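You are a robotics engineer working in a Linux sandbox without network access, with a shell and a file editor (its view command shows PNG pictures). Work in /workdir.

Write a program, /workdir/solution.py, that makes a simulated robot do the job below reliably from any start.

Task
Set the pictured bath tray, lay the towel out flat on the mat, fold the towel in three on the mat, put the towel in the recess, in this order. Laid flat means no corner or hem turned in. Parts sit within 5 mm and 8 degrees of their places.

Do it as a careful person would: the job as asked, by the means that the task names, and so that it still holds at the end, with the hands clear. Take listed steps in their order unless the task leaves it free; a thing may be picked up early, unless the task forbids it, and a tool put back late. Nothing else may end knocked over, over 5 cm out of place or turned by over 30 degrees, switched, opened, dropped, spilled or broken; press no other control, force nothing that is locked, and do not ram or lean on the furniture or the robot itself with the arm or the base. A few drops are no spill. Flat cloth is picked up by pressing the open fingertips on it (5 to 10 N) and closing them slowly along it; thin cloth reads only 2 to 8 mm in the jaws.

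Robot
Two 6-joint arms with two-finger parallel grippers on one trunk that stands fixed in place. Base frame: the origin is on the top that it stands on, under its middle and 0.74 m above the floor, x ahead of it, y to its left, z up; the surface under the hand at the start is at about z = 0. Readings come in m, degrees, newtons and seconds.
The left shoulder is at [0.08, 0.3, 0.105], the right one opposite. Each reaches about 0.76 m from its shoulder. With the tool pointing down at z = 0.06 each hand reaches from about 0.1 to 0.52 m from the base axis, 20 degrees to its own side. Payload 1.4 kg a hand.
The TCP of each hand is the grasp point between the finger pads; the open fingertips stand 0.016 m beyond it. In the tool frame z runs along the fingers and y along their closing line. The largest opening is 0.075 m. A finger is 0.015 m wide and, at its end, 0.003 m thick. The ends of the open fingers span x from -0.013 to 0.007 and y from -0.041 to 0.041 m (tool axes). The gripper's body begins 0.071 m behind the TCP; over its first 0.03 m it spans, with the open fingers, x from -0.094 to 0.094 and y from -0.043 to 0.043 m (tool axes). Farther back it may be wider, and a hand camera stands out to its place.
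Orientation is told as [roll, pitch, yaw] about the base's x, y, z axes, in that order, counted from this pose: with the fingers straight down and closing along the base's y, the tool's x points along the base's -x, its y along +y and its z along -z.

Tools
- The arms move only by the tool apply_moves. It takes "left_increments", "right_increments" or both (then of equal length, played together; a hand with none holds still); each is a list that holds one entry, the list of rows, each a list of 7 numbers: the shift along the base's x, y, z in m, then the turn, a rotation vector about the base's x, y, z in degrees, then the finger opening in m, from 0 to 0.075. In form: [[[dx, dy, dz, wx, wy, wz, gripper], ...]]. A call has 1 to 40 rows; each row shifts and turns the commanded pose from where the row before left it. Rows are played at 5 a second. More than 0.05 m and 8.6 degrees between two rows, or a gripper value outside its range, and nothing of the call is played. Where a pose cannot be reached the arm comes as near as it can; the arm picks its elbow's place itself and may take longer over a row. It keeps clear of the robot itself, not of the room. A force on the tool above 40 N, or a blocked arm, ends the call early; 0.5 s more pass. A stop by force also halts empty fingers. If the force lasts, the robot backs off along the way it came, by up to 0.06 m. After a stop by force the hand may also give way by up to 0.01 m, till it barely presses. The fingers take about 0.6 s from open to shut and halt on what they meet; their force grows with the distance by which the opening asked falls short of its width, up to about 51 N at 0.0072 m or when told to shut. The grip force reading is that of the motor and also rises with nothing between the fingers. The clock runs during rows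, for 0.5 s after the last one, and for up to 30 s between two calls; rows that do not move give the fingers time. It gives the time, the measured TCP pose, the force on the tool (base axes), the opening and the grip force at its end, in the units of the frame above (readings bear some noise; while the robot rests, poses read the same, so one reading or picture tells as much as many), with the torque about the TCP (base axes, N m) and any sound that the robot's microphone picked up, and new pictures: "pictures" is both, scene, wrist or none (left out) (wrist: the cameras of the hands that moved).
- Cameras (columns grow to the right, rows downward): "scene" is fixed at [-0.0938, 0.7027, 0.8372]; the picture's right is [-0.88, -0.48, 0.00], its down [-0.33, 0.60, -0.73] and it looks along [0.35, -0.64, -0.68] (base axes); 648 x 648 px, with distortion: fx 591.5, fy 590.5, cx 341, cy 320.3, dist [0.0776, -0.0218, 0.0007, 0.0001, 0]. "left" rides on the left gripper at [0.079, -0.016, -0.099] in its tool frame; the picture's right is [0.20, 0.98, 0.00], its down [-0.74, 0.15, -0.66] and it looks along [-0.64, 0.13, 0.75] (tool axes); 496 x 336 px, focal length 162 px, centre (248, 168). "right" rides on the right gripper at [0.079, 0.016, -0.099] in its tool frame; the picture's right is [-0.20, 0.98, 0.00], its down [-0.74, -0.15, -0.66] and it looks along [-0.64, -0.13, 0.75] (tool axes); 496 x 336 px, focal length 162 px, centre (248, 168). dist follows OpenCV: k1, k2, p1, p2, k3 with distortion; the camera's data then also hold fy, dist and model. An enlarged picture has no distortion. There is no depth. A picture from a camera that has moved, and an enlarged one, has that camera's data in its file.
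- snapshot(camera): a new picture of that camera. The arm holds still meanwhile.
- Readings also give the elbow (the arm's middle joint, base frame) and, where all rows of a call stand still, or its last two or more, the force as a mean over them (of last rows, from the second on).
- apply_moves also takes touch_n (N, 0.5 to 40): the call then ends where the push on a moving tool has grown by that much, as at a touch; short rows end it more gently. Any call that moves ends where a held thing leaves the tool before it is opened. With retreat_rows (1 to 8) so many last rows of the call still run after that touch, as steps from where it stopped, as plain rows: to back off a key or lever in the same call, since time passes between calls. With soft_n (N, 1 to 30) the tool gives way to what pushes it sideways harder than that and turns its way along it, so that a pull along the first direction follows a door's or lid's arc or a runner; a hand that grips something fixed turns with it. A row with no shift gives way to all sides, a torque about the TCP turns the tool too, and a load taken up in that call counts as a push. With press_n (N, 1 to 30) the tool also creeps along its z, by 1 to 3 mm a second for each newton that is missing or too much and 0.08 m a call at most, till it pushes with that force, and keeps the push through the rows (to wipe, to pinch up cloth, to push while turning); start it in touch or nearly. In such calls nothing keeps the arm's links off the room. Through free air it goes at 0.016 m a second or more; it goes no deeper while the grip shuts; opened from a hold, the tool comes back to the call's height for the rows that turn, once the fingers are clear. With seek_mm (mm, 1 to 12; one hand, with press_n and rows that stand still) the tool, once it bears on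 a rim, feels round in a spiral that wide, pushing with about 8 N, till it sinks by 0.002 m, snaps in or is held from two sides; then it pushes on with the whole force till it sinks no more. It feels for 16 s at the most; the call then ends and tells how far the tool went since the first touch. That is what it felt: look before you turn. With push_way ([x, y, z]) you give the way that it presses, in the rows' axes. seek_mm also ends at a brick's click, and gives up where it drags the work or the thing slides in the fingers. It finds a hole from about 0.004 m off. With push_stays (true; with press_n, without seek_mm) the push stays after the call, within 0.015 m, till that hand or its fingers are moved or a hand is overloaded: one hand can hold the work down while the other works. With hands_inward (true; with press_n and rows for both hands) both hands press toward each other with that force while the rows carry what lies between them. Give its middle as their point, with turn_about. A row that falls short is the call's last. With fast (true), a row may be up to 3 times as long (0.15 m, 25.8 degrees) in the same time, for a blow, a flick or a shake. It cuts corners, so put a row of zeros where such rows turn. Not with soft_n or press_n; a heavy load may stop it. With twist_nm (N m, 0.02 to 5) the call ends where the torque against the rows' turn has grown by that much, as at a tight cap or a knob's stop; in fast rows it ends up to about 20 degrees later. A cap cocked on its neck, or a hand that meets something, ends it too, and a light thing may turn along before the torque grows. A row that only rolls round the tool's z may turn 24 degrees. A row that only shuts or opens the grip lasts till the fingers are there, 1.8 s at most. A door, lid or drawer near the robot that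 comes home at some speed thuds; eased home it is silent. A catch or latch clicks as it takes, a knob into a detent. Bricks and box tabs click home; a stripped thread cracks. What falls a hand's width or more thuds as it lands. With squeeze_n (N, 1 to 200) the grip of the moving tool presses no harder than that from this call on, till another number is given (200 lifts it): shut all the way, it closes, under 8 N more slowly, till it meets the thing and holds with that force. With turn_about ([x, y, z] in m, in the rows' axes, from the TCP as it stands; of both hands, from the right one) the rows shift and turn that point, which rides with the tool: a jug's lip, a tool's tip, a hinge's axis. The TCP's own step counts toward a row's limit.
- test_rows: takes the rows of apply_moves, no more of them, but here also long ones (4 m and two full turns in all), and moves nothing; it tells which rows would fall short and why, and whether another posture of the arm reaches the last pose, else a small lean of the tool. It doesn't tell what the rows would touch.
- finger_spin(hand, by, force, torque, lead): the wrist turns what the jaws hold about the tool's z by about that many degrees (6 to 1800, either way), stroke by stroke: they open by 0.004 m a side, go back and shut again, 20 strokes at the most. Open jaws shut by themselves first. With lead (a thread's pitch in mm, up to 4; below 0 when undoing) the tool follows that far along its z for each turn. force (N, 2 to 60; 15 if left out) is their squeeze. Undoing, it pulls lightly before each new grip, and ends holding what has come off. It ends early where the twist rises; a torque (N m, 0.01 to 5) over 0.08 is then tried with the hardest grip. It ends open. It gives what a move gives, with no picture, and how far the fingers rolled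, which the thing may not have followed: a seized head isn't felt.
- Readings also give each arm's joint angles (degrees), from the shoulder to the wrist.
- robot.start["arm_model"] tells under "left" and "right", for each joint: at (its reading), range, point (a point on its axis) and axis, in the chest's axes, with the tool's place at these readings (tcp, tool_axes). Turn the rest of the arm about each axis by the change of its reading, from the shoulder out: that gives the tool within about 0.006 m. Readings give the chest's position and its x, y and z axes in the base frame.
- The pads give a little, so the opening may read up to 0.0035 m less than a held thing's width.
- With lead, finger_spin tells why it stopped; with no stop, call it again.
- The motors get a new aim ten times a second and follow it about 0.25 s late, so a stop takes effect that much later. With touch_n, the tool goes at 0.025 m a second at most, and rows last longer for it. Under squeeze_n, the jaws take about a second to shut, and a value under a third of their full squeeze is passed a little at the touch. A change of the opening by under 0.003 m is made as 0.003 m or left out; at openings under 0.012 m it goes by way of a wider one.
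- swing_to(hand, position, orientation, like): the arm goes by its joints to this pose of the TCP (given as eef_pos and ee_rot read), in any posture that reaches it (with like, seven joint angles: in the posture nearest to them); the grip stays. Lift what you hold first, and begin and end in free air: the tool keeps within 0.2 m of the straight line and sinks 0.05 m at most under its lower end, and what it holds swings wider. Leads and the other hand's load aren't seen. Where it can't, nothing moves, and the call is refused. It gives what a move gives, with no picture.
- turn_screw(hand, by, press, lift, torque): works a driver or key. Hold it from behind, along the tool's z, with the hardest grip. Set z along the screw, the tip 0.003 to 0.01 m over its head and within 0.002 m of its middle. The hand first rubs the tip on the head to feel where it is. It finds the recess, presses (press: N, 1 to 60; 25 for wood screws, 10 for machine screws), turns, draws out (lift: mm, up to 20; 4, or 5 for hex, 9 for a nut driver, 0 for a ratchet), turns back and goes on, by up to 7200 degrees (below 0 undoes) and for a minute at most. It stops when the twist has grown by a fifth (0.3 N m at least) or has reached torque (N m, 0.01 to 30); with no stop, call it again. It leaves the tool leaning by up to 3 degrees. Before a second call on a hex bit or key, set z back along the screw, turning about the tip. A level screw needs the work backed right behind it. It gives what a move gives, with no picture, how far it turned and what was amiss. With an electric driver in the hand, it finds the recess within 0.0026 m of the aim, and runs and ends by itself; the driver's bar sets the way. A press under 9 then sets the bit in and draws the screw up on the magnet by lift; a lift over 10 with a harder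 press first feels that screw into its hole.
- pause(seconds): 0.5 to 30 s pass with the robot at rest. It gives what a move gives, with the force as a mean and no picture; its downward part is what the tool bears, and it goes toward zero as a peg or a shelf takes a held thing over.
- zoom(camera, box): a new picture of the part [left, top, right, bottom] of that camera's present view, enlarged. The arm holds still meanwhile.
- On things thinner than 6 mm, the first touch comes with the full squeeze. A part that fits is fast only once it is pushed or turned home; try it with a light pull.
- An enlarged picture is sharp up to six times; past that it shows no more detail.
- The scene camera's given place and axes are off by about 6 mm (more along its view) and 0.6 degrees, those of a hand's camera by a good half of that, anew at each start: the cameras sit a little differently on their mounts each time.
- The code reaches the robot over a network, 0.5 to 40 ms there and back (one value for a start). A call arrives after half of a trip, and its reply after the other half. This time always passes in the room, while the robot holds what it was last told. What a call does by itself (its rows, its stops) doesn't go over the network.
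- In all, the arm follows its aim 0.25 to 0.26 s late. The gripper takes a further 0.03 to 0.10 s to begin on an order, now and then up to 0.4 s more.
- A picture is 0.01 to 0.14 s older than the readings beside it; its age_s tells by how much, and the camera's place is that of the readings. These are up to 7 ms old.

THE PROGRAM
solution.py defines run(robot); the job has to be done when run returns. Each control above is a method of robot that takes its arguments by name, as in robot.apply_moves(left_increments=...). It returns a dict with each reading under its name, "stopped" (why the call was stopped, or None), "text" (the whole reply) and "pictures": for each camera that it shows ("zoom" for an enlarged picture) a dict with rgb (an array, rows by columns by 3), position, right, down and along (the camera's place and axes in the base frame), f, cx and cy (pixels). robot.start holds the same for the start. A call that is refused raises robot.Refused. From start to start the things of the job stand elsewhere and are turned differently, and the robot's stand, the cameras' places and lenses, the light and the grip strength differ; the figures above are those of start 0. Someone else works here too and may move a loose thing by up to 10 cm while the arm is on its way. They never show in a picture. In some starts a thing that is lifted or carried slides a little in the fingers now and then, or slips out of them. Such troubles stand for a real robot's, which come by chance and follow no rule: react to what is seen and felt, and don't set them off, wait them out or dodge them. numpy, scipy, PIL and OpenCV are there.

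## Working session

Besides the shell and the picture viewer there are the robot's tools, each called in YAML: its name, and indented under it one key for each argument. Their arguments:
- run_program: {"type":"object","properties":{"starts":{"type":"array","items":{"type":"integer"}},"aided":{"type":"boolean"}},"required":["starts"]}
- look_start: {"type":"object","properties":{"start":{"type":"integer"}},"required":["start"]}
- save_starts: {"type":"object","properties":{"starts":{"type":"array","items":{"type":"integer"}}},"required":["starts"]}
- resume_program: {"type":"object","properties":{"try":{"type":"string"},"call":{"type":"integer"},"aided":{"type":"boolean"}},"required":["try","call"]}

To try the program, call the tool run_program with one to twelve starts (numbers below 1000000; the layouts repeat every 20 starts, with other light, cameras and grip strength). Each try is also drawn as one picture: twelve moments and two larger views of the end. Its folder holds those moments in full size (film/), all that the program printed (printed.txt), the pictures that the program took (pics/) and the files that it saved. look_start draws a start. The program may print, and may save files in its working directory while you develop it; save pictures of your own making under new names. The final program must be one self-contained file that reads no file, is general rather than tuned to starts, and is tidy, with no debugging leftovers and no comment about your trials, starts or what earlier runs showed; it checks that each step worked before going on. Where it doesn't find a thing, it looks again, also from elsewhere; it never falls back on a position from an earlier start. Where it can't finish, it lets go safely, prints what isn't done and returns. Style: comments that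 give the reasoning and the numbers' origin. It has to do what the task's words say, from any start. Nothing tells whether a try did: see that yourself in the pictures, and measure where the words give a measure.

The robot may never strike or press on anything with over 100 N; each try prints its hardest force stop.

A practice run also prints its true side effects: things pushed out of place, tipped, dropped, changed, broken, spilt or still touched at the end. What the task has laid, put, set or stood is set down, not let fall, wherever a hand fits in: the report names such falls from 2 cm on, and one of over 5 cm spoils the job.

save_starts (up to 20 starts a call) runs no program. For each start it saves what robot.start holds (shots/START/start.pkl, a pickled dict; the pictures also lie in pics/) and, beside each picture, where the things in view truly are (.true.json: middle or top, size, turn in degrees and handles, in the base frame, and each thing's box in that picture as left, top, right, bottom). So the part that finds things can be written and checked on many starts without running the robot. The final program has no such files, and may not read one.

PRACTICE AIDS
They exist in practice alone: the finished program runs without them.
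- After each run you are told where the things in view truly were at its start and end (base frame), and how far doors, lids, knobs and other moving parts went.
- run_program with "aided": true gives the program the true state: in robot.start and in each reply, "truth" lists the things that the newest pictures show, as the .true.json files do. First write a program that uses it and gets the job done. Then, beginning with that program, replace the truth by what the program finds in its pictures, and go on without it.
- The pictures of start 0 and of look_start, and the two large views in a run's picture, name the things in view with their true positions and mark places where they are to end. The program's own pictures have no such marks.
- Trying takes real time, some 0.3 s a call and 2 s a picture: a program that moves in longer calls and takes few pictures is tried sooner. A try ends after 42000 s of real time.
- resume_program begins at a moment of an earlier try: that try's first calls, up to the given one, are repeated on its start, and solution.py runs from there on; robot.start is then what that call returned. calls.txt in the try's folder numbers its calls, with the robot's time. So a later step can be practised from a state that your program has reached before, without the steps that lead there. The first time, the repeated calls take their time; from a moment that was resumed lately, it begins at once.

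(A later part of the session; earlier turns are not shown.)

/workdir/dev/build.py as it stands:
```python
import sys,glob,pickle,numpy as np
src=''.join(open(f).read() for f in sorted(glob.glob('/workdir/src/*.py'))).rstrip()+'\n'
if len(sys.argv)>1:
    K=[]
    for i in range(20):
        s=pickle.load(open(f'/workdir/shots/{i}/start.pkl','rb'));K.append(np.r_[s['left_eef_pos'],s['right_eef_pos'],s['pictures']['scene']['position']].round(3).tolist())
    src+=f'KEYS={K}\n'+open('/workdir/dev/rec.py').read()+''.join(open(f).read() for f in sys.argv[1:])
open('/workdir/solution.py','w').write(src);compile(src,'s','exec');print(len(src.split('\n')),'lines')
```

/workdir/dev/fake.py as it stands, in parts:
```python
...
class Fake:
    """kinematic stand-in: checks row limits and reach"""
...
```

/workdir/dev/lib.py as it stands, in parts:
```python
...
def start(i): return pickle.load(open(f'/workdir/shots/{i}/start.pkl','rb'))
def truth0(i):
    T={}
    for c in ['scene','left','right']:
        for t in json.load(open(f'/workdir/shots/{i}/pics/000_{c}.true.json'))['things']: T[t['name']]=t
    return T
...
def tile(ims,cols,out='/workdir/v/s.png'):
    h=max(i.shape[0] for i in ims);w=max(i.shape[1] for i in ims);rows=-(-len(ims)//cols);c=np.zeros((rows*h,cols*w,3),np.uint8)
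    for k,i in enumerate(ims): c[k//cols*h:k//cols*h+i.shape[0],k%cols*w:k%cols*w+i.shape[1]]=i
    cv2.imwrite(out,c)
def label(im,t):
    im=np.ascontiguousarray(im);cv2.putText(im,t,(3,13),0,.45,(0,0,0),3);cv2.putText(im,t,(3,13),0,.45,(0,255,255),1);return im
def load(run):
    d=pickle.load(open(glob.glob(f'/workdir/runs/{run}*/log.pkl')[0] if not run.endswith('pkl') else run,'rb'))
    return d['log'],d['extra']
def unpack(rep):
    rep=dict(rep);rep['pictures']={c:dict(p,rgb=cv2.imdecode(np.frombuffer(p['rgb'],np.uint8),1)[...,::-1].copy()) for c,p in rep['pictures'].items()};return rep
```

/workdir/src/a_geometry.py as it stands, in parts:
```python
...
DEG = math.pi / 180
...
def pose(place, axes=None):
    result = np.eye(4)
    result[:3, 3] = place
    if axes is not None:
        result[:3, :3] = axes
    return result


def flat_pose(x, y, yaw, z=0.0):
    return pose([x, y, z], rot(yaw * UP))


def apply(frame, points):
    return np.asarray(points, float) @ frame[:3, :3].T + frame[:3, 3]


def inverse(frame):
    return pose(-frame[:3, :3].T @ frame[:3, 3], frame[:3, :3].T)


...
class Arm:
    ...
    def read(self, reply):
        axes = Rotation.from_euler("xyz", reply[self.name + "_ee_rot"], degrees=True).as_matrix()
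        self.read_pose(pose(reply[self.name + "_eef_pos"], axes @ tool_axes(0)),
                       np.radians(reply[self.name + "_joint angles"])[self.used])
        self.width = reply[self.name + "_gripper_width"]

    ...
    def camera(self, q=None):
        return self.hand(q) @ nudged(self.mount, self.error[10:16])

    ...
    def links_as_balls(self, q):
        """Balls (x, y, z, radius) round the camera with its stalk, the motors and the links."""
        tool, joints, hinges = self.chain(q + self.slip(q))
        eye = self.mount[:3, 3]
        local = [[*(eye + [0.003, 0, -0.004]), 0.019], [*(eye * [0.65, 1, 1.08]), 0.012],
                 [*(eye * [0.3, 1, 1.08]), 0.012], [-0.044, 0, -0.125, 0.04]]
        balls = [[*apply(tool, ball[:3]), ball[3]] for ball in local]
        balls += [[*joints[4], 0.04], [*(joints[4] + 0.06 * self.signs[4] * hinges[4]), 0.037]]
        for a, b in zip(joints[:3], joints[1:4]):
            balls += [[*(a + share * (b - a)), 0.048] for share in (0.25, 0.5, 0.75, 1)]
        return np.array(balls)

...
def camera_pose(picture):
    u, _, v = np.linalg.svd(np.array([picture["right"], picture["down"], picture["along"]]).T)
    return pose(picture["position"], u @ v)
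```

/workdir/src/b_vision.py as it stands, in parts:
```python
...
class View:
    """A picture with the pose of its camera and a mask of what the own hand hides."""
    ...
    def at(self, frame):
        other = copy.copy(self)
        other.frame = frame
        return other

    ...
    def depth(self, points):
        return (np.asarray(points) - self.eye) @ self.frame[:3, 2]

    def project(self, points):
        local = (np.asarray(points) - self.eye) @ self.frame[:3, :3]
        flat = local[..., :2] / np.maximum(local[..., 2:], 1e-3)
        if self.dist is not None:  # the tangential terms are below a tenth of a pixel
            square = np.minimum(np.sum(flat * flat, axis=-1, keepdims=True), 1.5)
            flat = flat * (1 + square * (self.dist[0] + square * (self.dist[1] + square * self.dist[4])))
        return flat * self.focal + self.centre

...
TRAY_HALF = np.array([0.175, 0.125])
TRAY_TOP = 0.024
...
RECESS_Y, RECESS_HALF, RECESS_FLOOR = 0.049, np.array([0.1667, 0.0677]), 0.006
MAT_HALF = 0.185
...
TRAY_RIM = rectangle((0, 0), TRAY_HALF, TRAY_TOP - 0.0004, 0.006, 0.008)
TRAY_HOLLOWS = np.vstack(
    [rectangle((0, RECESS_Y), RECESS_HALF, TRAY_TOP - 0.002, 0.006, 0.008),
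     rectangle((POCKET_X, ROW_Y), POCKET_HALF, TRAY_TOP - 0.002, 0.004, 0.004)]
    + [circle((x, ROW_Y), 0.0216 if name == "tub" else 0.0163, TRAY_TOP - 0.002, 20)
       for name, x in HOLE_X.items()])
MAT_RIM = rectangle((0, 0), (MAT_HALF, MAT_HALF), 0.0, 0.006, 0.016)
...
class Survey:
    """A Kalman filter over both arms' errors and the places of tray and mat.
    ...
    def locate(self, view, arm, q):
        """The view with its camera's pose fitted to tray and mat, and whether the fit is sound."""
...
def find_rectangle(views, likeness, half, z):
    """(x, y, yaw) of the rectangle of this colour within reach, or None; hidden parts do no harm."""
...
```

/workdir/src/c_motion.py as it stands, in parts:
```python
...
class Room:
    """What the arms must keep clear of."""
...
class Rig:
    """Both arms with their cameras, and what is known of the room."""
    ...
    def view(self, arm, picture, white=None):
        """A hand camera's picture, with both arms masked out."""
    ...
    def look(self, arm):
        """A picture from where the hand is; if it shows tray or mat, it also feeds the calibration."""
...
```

run_program:
  starts: [0]
  aided: true

```text
start 0: the program ran to its end; ended at 9 s after 5 calls; force stops 0; side effects: none; picture: runs/006_start0/film.png
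truly, at the start (base frame, m): bath oil bottle middle [0.486, -0.422, 0.044], turned 71.0 degrees; lotion bottle middle [0.479, -0.539, 0.044], turned 110.0 degrees; mouthwash bottle middle [0.41, -0.431, 0.044], turned 14.0 degrees; cotton bud tub middle [0.387, -0.51, 0.038], turned 107.0 degrees; tub lid middle [0.23, -0.553, 0.009], turned -86.0 degrees; soap dish middle [0.301, -0.441, 0.009], turned -3.0 degrees; soap bar middle [0.212, -0.411, 0.011], turned -128.0 degrees; towel middle [0.372, 0.429, 0.024], its own corners [[0.447, 0.475, 0.004], [0.431, 0.344, 0.003], [0.263, 0.344, 0.003], [0.409, 0.511, 0.007]], 26% lying open; mat top [0.36, 0.085, 0.0], turned -90.0 degrees; recess top [0.355, -0.186, 0.006], turned -90.0 degrees; shampoo miniature middle [0.339, -0.614, 0.039], turned -44.0 degrees; soap carton middle [0.22, -0.684, 0.01], turned -87.0 degrees; comb carton middle [0.284, -0.66, 0.009], turned -84.0 degrees; face wipes pack middle [0.23, -0.8, 0.009], turned -90.0 degrees; toothbrush carton middle [0.402, -0.702, 0.01], turned -75.0 degrees; toothbrush carton middle [0.358, -0.785, 0.01], turned -80.0 degrees
truly, at the end (base frame, m): bath oil bottle middle [0.486, -0.422, 0.044], turned 71.0 degrees; lotion bottle middle [0.479, -0.539, 0.044], turned 110.0 degrees; mouthwash bottle middle [0.41, -0.431, 0.044], turned 14.0 degrees; cotton bud tub middle [0.387, -0.51, 0.038], turned 107.0 degrees; tub lid middle [0.23, -0.553, 0.009], turned -86.0 degrees; soap dish middle [0.301, -0.441, 0.009], turned -3.0 degrees; soap bar middle [0.212, -0.411, 0.011], turned -128.0 degrees; towel middle [0.372, 0.429, 0.024], its own corners [[0.447, 0.475, 0.004], [0.431, 0.344, 0.003], [0.263, 0.344, 0.003], [0.409, 0.511, 0.007]], 26%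 lying open; mat top [0.36, 0.085, 0.0], turned -90.0 degrees; recess top [0.355, -0.186, 0.006], turned -90.0 degrees; bath tray middle [0.355, -0.235, 0.012], turned -90.0 degrees; bath tray leaflet middle [0.635, -0.2, 0.133], turned -90.0 degrees; light switch rocker middle [0.735, 0.2, 0.403], turned to 7.0 degrees (shut -7.0, open 7.0)
truly, parts that move: light switch rocker turns from -7 (shut) to 7 (open) degrees: 7 at the start, 7 to 7 on the way, 7 at the end
(arm, points, distance, elevation, earlier), rest=1)
                     ~~~~~~~~~~~~^^^^^^^^^^^^^^^^^^^^^^^^^^^^^^^^^^^^^^^^^^^
  File "solution.py", line 928, in lookout
    raise Trouble(f"the {arm.name} arm has no place to look from")
<run_path>.Trouble: the right arm has no place to look from
```

```bash
cd /workdir; sed -i 's/for a, b in zip(joints\[:3\], joints\[1:4\]):/for a, b in zip(joints[1:3], joints[2:4]):/' src/a_geometry.py
cat > dev/dry.py <<'E'
from fake import *
import lib
# dry run: python3 dry.py layout exp.py
i=int(sys.argv[1]);G=globals();G.update({k:v for k,v in vars(lib).items() if not k.startswith('__')});G=vars(lib)
G['KEYS']=[np.r_[start(k)['left_eef_pos'],start(k)['right_eef_pos'],start(k)['pictures']['scene']['position']] for k in range(20)]
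exec(open('/workdir/dev/rec.py').read(),G)
for f in sys.argv[2:]: exec(compile(open(f).read(),f,'exec'),G)
T=truth0(i);rec=np.array(T['recess']['top'][:2])
G['find_rectangle']=lambda v,l,h,z:np.r_[rec+([0,-.049] if z else [.005,.271]),0]
Survey.locate=lambda s,v,a,q:(v,True)
os.chdir('/tmp');t=time.process_time();G['run'](Fake(i));print('\n'.join(G['NOTES']));print('cpu',time.process_time()-t)
E
cd dev; python3 dry.py 0 /workdir/dev/e3.py
```

```text
[5 8s] places [ 0.355 -0.235  0.     0.36   0.085  0.   ]
[11 17s] R [0. 0. 0. 0. 0. 0.] [0. 0. 0.]
[13 20s] items True [  -2.753  -10.      94.007   79.951  115.001 -110.005] [ 0.313 -0.45   0.378]
[15 22s] items True [ 27.248  20.002  94.007  79.951 140.001 -74.993] [ 0.388 -0.271  0.291]
[17 30s] items True [-62.77  -24.987 111.982  79.962  64.999  -0.013] [ 0.126 -0.333  0.266]
[19 34s] items True [-77.757  34.992  58.038  79.954  40.     74.998] [ 0.273 -0.67   0.344]
[22 40s] mouthwash bottle True
[25 42s] cotton bud tub True
[28 43s] tub lid True
[31 45s] soap dish True
[34 47s] soap bar True
[40 56s] L [0. 0. 0. 0. 0. 0.] [0. 0. 0.]
[43 63s] towel True [-37.509  -9.981  76.001  79.987  89.997 109.98 ] [0.365 0.396 0.435]
[46 65s] towel True [-82.495  -9.992  93.99   79.983  64.984 109.983] [0.225 0.572 0.382]
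[46 65s] places [ 0.355 -0.235  0.     0.36   0.085  0.   ]
cpu 1.76344423
```

```bash
cd /workdir; python3 dev/build.py dev/e3.py
```

```text
1012 lines
```

run_program:
  starts: [0,2,6,15]
  aided: true

```text
start 0: the program ran to its end; ended at 65 s after 46 calls; force stops 0; side effects: none; picture: runs/007_start0/film.png
truly, at the start (base frame, m): bath oil bottle middle [0.486, -0.422, 0.044], turned 71.0 degrees; lotion bottle middle [0.479, -0.539, 0.044], turned 110.0 degrees; mouthwash bottle middle [0.41, -0.431, 0.044], turned 14.0 degrees; cotton bud tub middle [0.387, -0.51, 0.038], turned 107.0 degrees; tub lid middle [0.23, -0.553, 0.009], turned -86.0 degrees; soap dish middle [0.301, -0.441, 0.009], turned -3.0 degrees; soap bar middle [0.212, -0.411, 0.011], turned -128.0 degrees; towel middle [0.372, 0.429, 0.024], its own corners [[0.447, 0.475, 0.004], [0.431, 0.344, 0.003], [0.263, 0.344, 0.003], [0.409, 0.511, 0.007]], 26% lying open; mat top [0.36, 0.085, 0.0], turned -90.0 degrees; recess top [0.355, -0.186, 0.006], turned -90.0 degrees; shampoo miniature middle [0.339, -0.614, 0.039], turned -44.0 degrees; soap carton middle [0.22, -0.684, 0.01], turned -87.0 degrees; comb carton middle [0.284, -0.66, 0.009], turned -84.0 degrees; face wipes pack middle [0.23, -0.8, 0.009], turned -90.0 degrees; toothbrush carton middle [0.402, -0.702, 0.01], turned -75.0 degrees; toothbrush carton middle [0.358, -0.785, 0.01], turned -80.0 degrees
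truly, at the end (base frame, m): bath oil bottle middle [0.486, -0.422, 0.044], turned 71.0 degrees; lotion bottle middle [0.479, -0.539, 0.044], turned 110.0 degrees; mouthwash bottle middle [0.41, -0.431, 0.044], turned 14.0 degrees; cotton bud tub middle [0.387, -0.51, 0.038], turned 107.0 degrees; tub lid middle [0.23, -0.553, 0.009], turned -86.0 degrees; soap dish middle [0.301, -0.441, 0.009], turned -3.0 degrees; soap bar middle [0.212, -0.411, 0.011], turned -128.0 degrees; towel middle [0.372, 0.429, 0.024], its own corners [[0.447, 0.475, 0.004], [0.431, 0.344, 0.003], [0.263, 0.344, 0.003], [0.409, 0.511, 0.007]], 26% lying open; mat top [0.36, 0.085, 0.0], turned -90.0 degrees; recess top [0.355, -0.186, 0.006], turned -90.0 degrees; shampoo miniature middle [0.339, -0.614, 0.039], turned -44.0 degrees; comb carton middle [0.284, -0.66, 0.009], turned -84.0 degrees; soap carton middle [0.22, -0.684, 0.01], turned -87.0 degrees; toothbrush carton middle [0.402, -0.702, 0.01], turned -75.0 degrees; face wipes pack middle [0.485, -0.632, 0.009], turned 0.0 degrees; bath tray middle [0.355, -0.235, 0.012], turned -90.0 degrees
truly, parts that move: light switch rocker turns from -7 (shut) to 7 (open) degrees: 7 at the start, 7 to 7 on the way, 7 at the end

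start 2: the program ran to its end; ended at 71 s after 46 calls; force stops 0; side effects: none; picture: runs/007_start2/film.png
truly, at the start (base frame, m): bath oil bottle middle [0.275, -0.555, 0.044], turned -115.0 degrees; lotion bottle middle [0.537, -0.455, 0.044], turned -139.0 degrees; mouthwash bottle middle [0.454, -0.454, 0.044], turned 95.0 degrees; cotton bud tub middle [0.39, -0.412, 0.038], turned -68.0 degrees; tub lid middle [0.064, -0.482, 0.009], turned 164.0 degrees; soap dish middle [0.601, -0.561, 0.009], turned -143.0 degrees; soap bar middle [0.218, -0.467, 0.011], turned -33.0 degrees; towel middle [0.402, 0.363, 0.023], its own corners [[0.483, 0.435, 0.003], [0.475, 0.297, 0.003], [0.342, 0.248, 0.003], [0.415, 0.455, 0.004]], 25% lying open; mat top [0.36, 0.085, 0.0], turned -90.0 degrees; recess top [0.355, -0.186, 0.006], turned -90.0 degrees; shampoo miniature middle [0.339, -0.614, 0.039], turned -44.0 degrees; comb carton middle [0.284, -0.66, 0.009], turned -84.0 degrees; soap carton middle [0.22, -0.684, 0.01], turned -87.0 degrees; bath tray middle [0.355, -0.235, 0.012], turned -90.0 degrees; toothbrush carton middle [0.402, -0.702, 0.01], turned -75.0 degrees; face wipes pack middle [0.485, -0.632, 0.009], turned 0.0 degrees
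truly, at the end (base frame, m): bath oil bottle middle [0.275, -0.555, 0.044], turned -115.0 degrees; lotion bottle middle [0.537, -0.455, 0.044], turned -139.0 degrees; mouthwash bottle middle [0.454, -0.454, 0.044], turned 95.0 degrees; cotton bud tub middle [0.39, -0.412, 0.038], turned -68.0 degrees; tub lid middle [0.064, -0.482, 0.009], turned 164.0 degrees; soap dish middle [0.601, -0.561, 0.009], turned -143.0 degrees; soap bar middle [0.218, -0.467, 0.011], turned -33.0 degrees; towel middle [0.402, 0.363, 0.023], its own corners [[0.483, 0.435, 0.003], [0.475, 0.297, 0.003], [0.342, 0.248, 0.003], [0.415, 0.455, 0.004]], 25% lying open; recess top [0.355, -0.186, 0.006], turned -90.0 degrees; shampoo miniature middle [0.339, -0.614, 0.039], turned -44.0 degrees; comb carton middle [0.284, -0.66, 0.009], turned -84.0 degrees; soap carton middle [0.22, -0.684, 0.01], turned -87.0 degrees; bath tray middle [0.355, -0.235, 0.012], turned -90.0 degrees; face wipes pack middle [0.485, -0.632, 0.009], turned 0.0 degrees; toothbrush carton middle [0.402, -0.702, 0.01], turned -75.0 degrees; toothbrush carton middle [0.358, -0.785, 0.01], turned -80.0 degrees
truly, parts that move: light switch rocker turns from -7 (shut) to 7 (open) degrees: 7 at the start, 7 to 7 on the way, 7 at the end

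start 6: the program ran to its end; ended at 66 s after 46 calls; force stops 0; side effects: none; picture: runs/007_start6/film.png
truly, at the start (base frame, m): bath oil bottle middle [0.28, -0.549, 0.044], turned -137.0 degrees; lotion bottle middle [0.644, -0.483, 0.044], turned -55.0 degrees; mouthwash bottle middle [0.104, -0.517, 0.044], turned 13.0 degrees; cotton bud tub middle [0.496, -0.438, 0.038], turned -152.0 degrees; tub lid middle [0.362, -0.542, 0.009], turned 125.0 degrees; soap dish middle [0.284, -0.425, 0.009], turned -72.0 degrees; soap bar middle [0.133, -0.581, 0.011], turned -14.0 degrees; towel middle [0.433, 0.442, 0.02], its own corners [[0.53, 0.502, 0.003], [0.497, 0.379, 0.003], [0.433, 0.298, 0.026], [0.422, 0.555, 0.003]], 31% lying open; mat top [0.36, 0.085, 0.0], turned -90.0 degrees; recess top [0.355, -0.186, 0.006], turned -90.0 degrees; shampoo miniature middle [0.339, -0.614, 0.039], turned -44.0 degrees; comb carton middle [0.284, -0.66, 0.009], turned -84.0 degrees; soap carton middle [0.22, -0.684, 0.01], turned -87.0 degrees; toothbrush carton middle [0.402, -0.702, 0.01], turned -75.0 degrees; bath tray middle [0.355, -0.235, 0.012], turned -90.0 degrees; face wipes pack middle [0.485, -0.632, 0.009], turned 0.0 degrees
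truly, at the end (base frame, m): bath oil bottle middle [0.28, -0.549, 0.044], turned -137.0 degrees; lotion bottle middle [0.644, -0.483, 0.044], turned -55.0 degrees; mouthwash bottle middle [0.104, -0.517, 0.044], turned 13.0 degrees; cotton bud tub middle [0.496, -0.438, 0.038], turned -152.0 degrees; tub lid middle [0.362, -0.542, 0.009], turned 125.0 degrees; soap dish middle [0.284, -0.425, 0.009], turned -72.0 degrees; soap bar middle [0.133, -0.581, 0.011], turned -14.0 degrees; towel middle [0.433, 0.442, 0.02], its own corners [[0.53, 0.502, 0.003], [0.497, 0.379, 0.003], [0.433, 0.298, 0.026], [0.422, 0.555, 0.003]], 31% lying open; mat top [0.36, 0.085, 0.0], turned -90.0 degrees; shampoo miniature middle [0.339, -0.614, 0.039], turned -44.0 degrees; comb carton middle [0.284, -0.66, 0.009], turned -84.0 degrees; soap carton middle [0.22, -0.684, 0.01], turned -87.0 degrees; toothbrush carton middle [0.402, -0.702, 0.01], turned -75.0 degrees; face wipes pack middle [0.23, -0.8, 0.009], turned -90.0 degrees; toothbrush carton middle [0.358, -0.785, 0.01], turned -80.0 degrees; face wipes pack middle [0.485, -0.632, 0.009], turned 0.0 degrees
truly, parts that move: light switch rocker turns from -7 (shut) to 7 (open) degrees: 7 at the start, 7 to 7 on the way, 7 at the end

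start 15: the program ran to its end; ended at 54 s after 31 calls; force stops 0; side effects: none; picture: runs/007_start15/film.png
truly, at the start (base frame, m): bath oil bottle middle [0.483, -0.306, 0.044], turned -38.0 degrees; lotion bottle middle [0.383, -0.316, 0.044], turned -175.0 degrees; mouthwash bottle middle [0.639, -0.388, 0.044], turned -69.0 degrees; cotton bud tub middle [0.548, -0.432, 0.038], turned 21.0 degrees; tub lid middle [0.24, -0.436, 0.009], turned -160.0 degrees; soap dish middle [0.247, -0.335, 0.009], turned -137.0 degrees; soap bar middle [0.123, -0.488, 0.011], turned -1.0 degrees; towel middle [0.371, 0.553, 0.02], its own corners [[0.459, 0.61, 0.003], [0.433, 0.485, 0.003], [0.349, 0.411, 0.021], [0.378, 0.67, 0.003]], 29% lying open; mat top [0.36, 0.185, 0.0], turned -90.0 degrees; recess top [0.355, -0.086, 0.006], turned -90.0 degrees; shampoo miniature middle [0.339, -0.514, 0.039], turned -44.0 degrees; comb carton middle [0.284, -0.56, 0.009], turned -84.0 degrees; soap carton middle [0.22, -0.584, 0.01], turned -87.0 degrees; toothbrush carton middle [0.402, -0.602, 0.01], turned -75.0 degrees; face wipes pack middle [0.485, -0.532, 0.009], turned 0.0 degrees; toothbrush carton middle [0.358, -0.685, 0.01], turned -80.0 degrees
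truly, at the end (base frame, m): bath oil bottle middle [0.483, -0.306, 0.044], turned -38.0 degrees; lotion bottle middle [0.383, -0.316, 0.044], turned -175.0 degrees; mouthwash bottle middle [0.639, -0.388, 0.044], turned -69.0 degrees; cotton bud tub middle [0.548, -0.432, 0.038], turned 21.0 degrees; tub lid middle [0.24, -0.436, 0.009], turned -160.0 degrees; soap dish middle [0.247, -0.335, 0.009], turned -137.0 degrees; soap bar middle [0.123, -0.488, 0.011], turned -1.0 degrees; towel middle [0.371, 0.553, 0.02], its own corners [[0.459, 0.61, 0.003], [0.433, 0.485, 0.003], [0.349, 0.411, 0.021], [0.378, 0.67, 0.003]], 29% lying open; mat top [0.36, 0.185, 0.0], turned -90.0 degrees; recess top [0.355, -0.086, 0.006], turned -90.0 degrees; shampoo miniature middle [0.339, -0.514, 0.039], turned -44.0 degrees; face wipes pack middle [0.485, -0.532, 0.009], turned 0.0 degrees; toothbrush carton middle [0.402, -0.602, 0.01], turned -75.0 degrees; comb carton middle [0.284, -0.56, 0.009], turned -84.0 degrees; comb carton middle [0.515, -0.656, 0.009], turned -83.0 degrees; soap carton middle [0.22, -0.584, 0.01], turned -87.0 degrees
truly, parts that move: light switch rocker turns from -7 (shut) to 7 (open) degrees: 7 at the start, 7 to 7 on the way, 7 at the end
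```

```bash
cd /workdir; tail -n 30 runs/007*/notes.txt | cut -c1-170
```

```text
==> runs/007_start0/notes.txt <==
[5 9s] places [ 0.349 -0.239 -0.005  0.356  0.081 -0.005]
[11 21s] R [ 0.091  0.066  0.873  1.048  1.384 -4.934] [-2.059 -5.329  2.401]
[13 26s] items True [ 26.249  -8.826 111.552  80.075 139.052 -75.155] [ 0.289 -0.325  0.345]
[15 28s] items True [ -18.568   19.659   74.968   79.709  115.832 -110.052] [ 0.397 -0.552  0.316]
[17 31s] items True [ -47.633  -25.308   94.348   80.569   90.209 -110.372] [ 0.115 -0.534  0.383]
[19 35s] items True [  25.693   19.612   93.505   53.26   138.84  -109.842] [ 0.472 -0.239  0.293]
[22 40s] mouthwash bottle True
[25 42s] cotton bud tub True
[28 44s] tub lid True
[31 46s] soap dish True
[34 48s] soap bar True
[40 57s] L [ 0.968  0.611 -2.038  1.428  2.419  0.07 ] [-2.061 -0.774 -0.106]
[43 62s] towel True [-35.488  -9.867  73.92   80.149  91.594 112.054] [0.362 0.385 0.442]
[46 65s] towel True [-82.076 -10.509  93.633  80.188  65.151 109.991] [0.222 0.565 0.38 ]
[46 65s] places [ 0.346 -0.238 -0.003  0.353  0.082 -0.004]

==> runs/007_start15/notes.txt <==
[5 9s] places [ 0.356 -0.134 -0.007  0.364  0.186 -0.006]
[11 21s] R [ 0.006 -0.256  0.645  2.167  1.963 -3.666] [-0.904 -3.684  3.99 ]
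[13 27s] items True [ 42.25   -9.316 110.915  81.583 138.719 -74.87 ] [ 0.285 -0.268  0.351]
[15 30s] items True [ -16.859  -25.228  111.801   80.151   91.165 -109.316] [ 0.223 -0.476  0.291]
[17 33s] items True [  12.279   20.236   74.77    79.966  114.053 -110.178] [ 0.48  -0.348  0.309]
[19 36s] items True [ -18.137   20.712   76.721   80.174   90.815 -110.393] [ 0.401 -0.54   0.244]
[25 44s] L [ 1.427  0.202 -1.381 -0.62   1.351  0.421] [-0.807  0.567 -0.11 ]
[28 50s] towel True [-53.59    4.637  58.954  78.975  91.617 110.174] [0.366 0.525 0.457]
[31 54s] towel True [-99.184 -10.455 112.834  80.589  39.966 109.292] [0.136 0.595 0.334]
[31 54s] places [ 0.349 -0.144 -0.022  0.362  0.176 -0.022]

==> runs/007_start2/notes.txt <==
[5 9s] places [ 0.356 -0.239 -0.021  0.368  0.08  -0.021]
[11 19s] R [-1.478  0.17   0.306 -0.143 -0.272  0.457] [-1.479 -1.135 -2.029]
[13 22s] items True [  -4.197   -9.06    93.295   79.805  114.229 -110.043] [ 0.309 -0.46   0.372]
[15 24s] items True [ 26.297  20.195  93.922  80.824 140.094 -74.689] [ 0.387 -0.284  0.289]
[17 32s] items True [-63.124 -24.351 111.14   80.305  65.606   1.16 ] [ 0.126 -0.335  0.269]
[19 37s] items True [-78.845  34.176  59.167  78.703  40.194  75.563] [ 0.253 -0.678  0.344]
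[22 42s] mouthwash bottle False
[25 44s] cotton bud tub True
[28 47s] tub lid False
[31 51s] soap dish False
[34 54s] soap bar False
[40 63s] L [-0.319 -1.053  0.929  1.593  0.984  1.976] [-2.986  1.043  4.3  ]
[43 68s] towel True [-25.025  -9.81   75.669  80.466  90.137 110.173] [0.371 0.331 0.424]
[46 70s] towel True [-55.387   5.278  93.998  54.772  65.42  109.599] [0.378 0.546 0.324]
[46 70s] places [ 0.352 -0.231  0.014  0.353  0.089  0.014]

==> runs/007_start6/notes.txt <==
[5 9s] places [ 0.363 -0.234  0.013  0.364  0.085  0.012]
[11 19s] R [ 0.39   0.74  -0.089 -1.682  0.063  0.586] [-1.081  0.957 -3.082]
[13 23s] items True [  -1.065   -9.373   92.354   80.906  114.042 -109.491] [ 0.319 -0.439  0.382]
[15 25s] items True [ 28.225  19.913  94.563  80.763 139.24  -74.409] [ 0.383 -0.262  0.288]
[17 29s] items True [ -46.36     4.722   76.322   79.788   90.951 -109.543] [ 0.21  -0.635  0.343]
[19 36s] items True [-75.391 -25.607 111.591  78.847  41.617   2.273] [ 0.135 -0.34   0.291]
[22 40s] mouthwash bottle False
[25 43s] cotton bud tub True
[28 45s] tub lid False
[31 46s] soap dish True
[34 48s] soap bar False
[40 57s] L [-1.365 -0.339 -0.919  0.514 -0.56  -1.232] [ 5.715 -0.527 -3.181]
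[43 63s] towel False [-35.138  20.15   38.715  79.678  91.585 109.863] [0.469 0.458 0.461]
[46 66s] towel True [-51.815 -24.838  93.739  80.766  64.842  74.982] [0.253 0.319 0.413]
[46 66s] places [ 0.359 -0.229  0.018  0.358  0.091  0.018]
```

```bash
cd /workdir; cat >> dev/lib.py <<'E'
class Stub:
    def snapshot(s,camera): return s.rep
    def zoom(s,**k): return s.rep
def walk(run):
    """redo the calibration along a log; yields (index, arm, view, is_zoom, truth, rig)"""
    log,_=load(run);st=Stub();st.start=unpack(log[0][2]);rig=Rig(st);truth={};views=[];last={}
    for k,(name,kw,rep,wall) in enumerate(log):
        for t in rep.get('truth') or []: truth[t['name']]=dict(t,seen=k)
        if 'left_ee_rot' in rep:
            for a in rig.arms:a.read(rep)
        if name not in('snapshot','zoom'): continue
        st.rep=rep=unpack(rep)
        if kw['camera']=='scene':
            p=list(rep['pictures'].values())[0];views.append(View(p,camera_pose(p)));yield k,None,views[-1],name=='zoom',truth,rig;continue
        arm=getattr(rig,kw['camera'])
        if name=='zoom':
            v=rig.view(arm,rep['pictures']['zoom'],last[arm].white).at(last[arm].frame);v.fitted=last[arm].fitted;yield k,arm,v,True,truth,rig;continue
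        v=last[arm]=rig.look(arm)
        if rig.survey is None:
            views.append(v)
            if arm is rig.right:
                tray=find_rectangle(views,like_wood,TRAY_HALF,TRAY_TOP);mat=find_rectangle(views,like_mat,np.full(2,MAT_HALF),0.0)
                rig.survey=Survey(rig.arms,tray,mat);rig.room=Room(rig.survey)
                for a,w in zip(rig.arms,views[-2:]):
                    w,ok=rig.survey.locate(w.at(a.camera()),a,a.q);w.fitted=ok;last[a]=w;yield k,a,w,False,truth,rig
        else: yield k,arm,v,False,truth,rig
def to_est(rig,truth):
    """transform from the true base frame to the survey's frame (through the tray)"""
    rec=truth['recess'];return rig.survey.tray@inverse(flat_pose(rec['top'][0],rec['top'][1],(rec['yaw']+90)*DEG)@pose([0,-RECESS_Y,0]))
def overlay(v,rig,k=1):
    P=np.vstack([apply(rig.survey.tray,np.vstack([TRAY_RIM,TRAY_HOLLOWS])[:,:3]),apply(rig.survey.mat,MAT_RIM[:,:3])]);P=P[v.depth(P)>.02][::2]
    im=cv2.resize(v.rgb[...,::-1],None,fx=k,fy=k,interpolation=cv2.INTER_CUBIC)
    for u,w in np.clip(v.project(P),-9,9999)*k:
        if 0<=int(w)<im.shape[0] and 0<=int(u)<im.shape[1]: im[int(w),int(u)]=(0,0,255)
    return im
E
cd dev; cat > t3.py <<'E'
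from lib import *
ims=[]
for k,arm,v,z,truth,rig in walk(sys.argv[1]):
    if arm is None: continue
    ims.append(label(overlay(v,rig),f'{k} {arm.name} {v.fitted}'))
tile(ims,4)
E
python3 t3.py 007_start2
```

```text
(no output)
```

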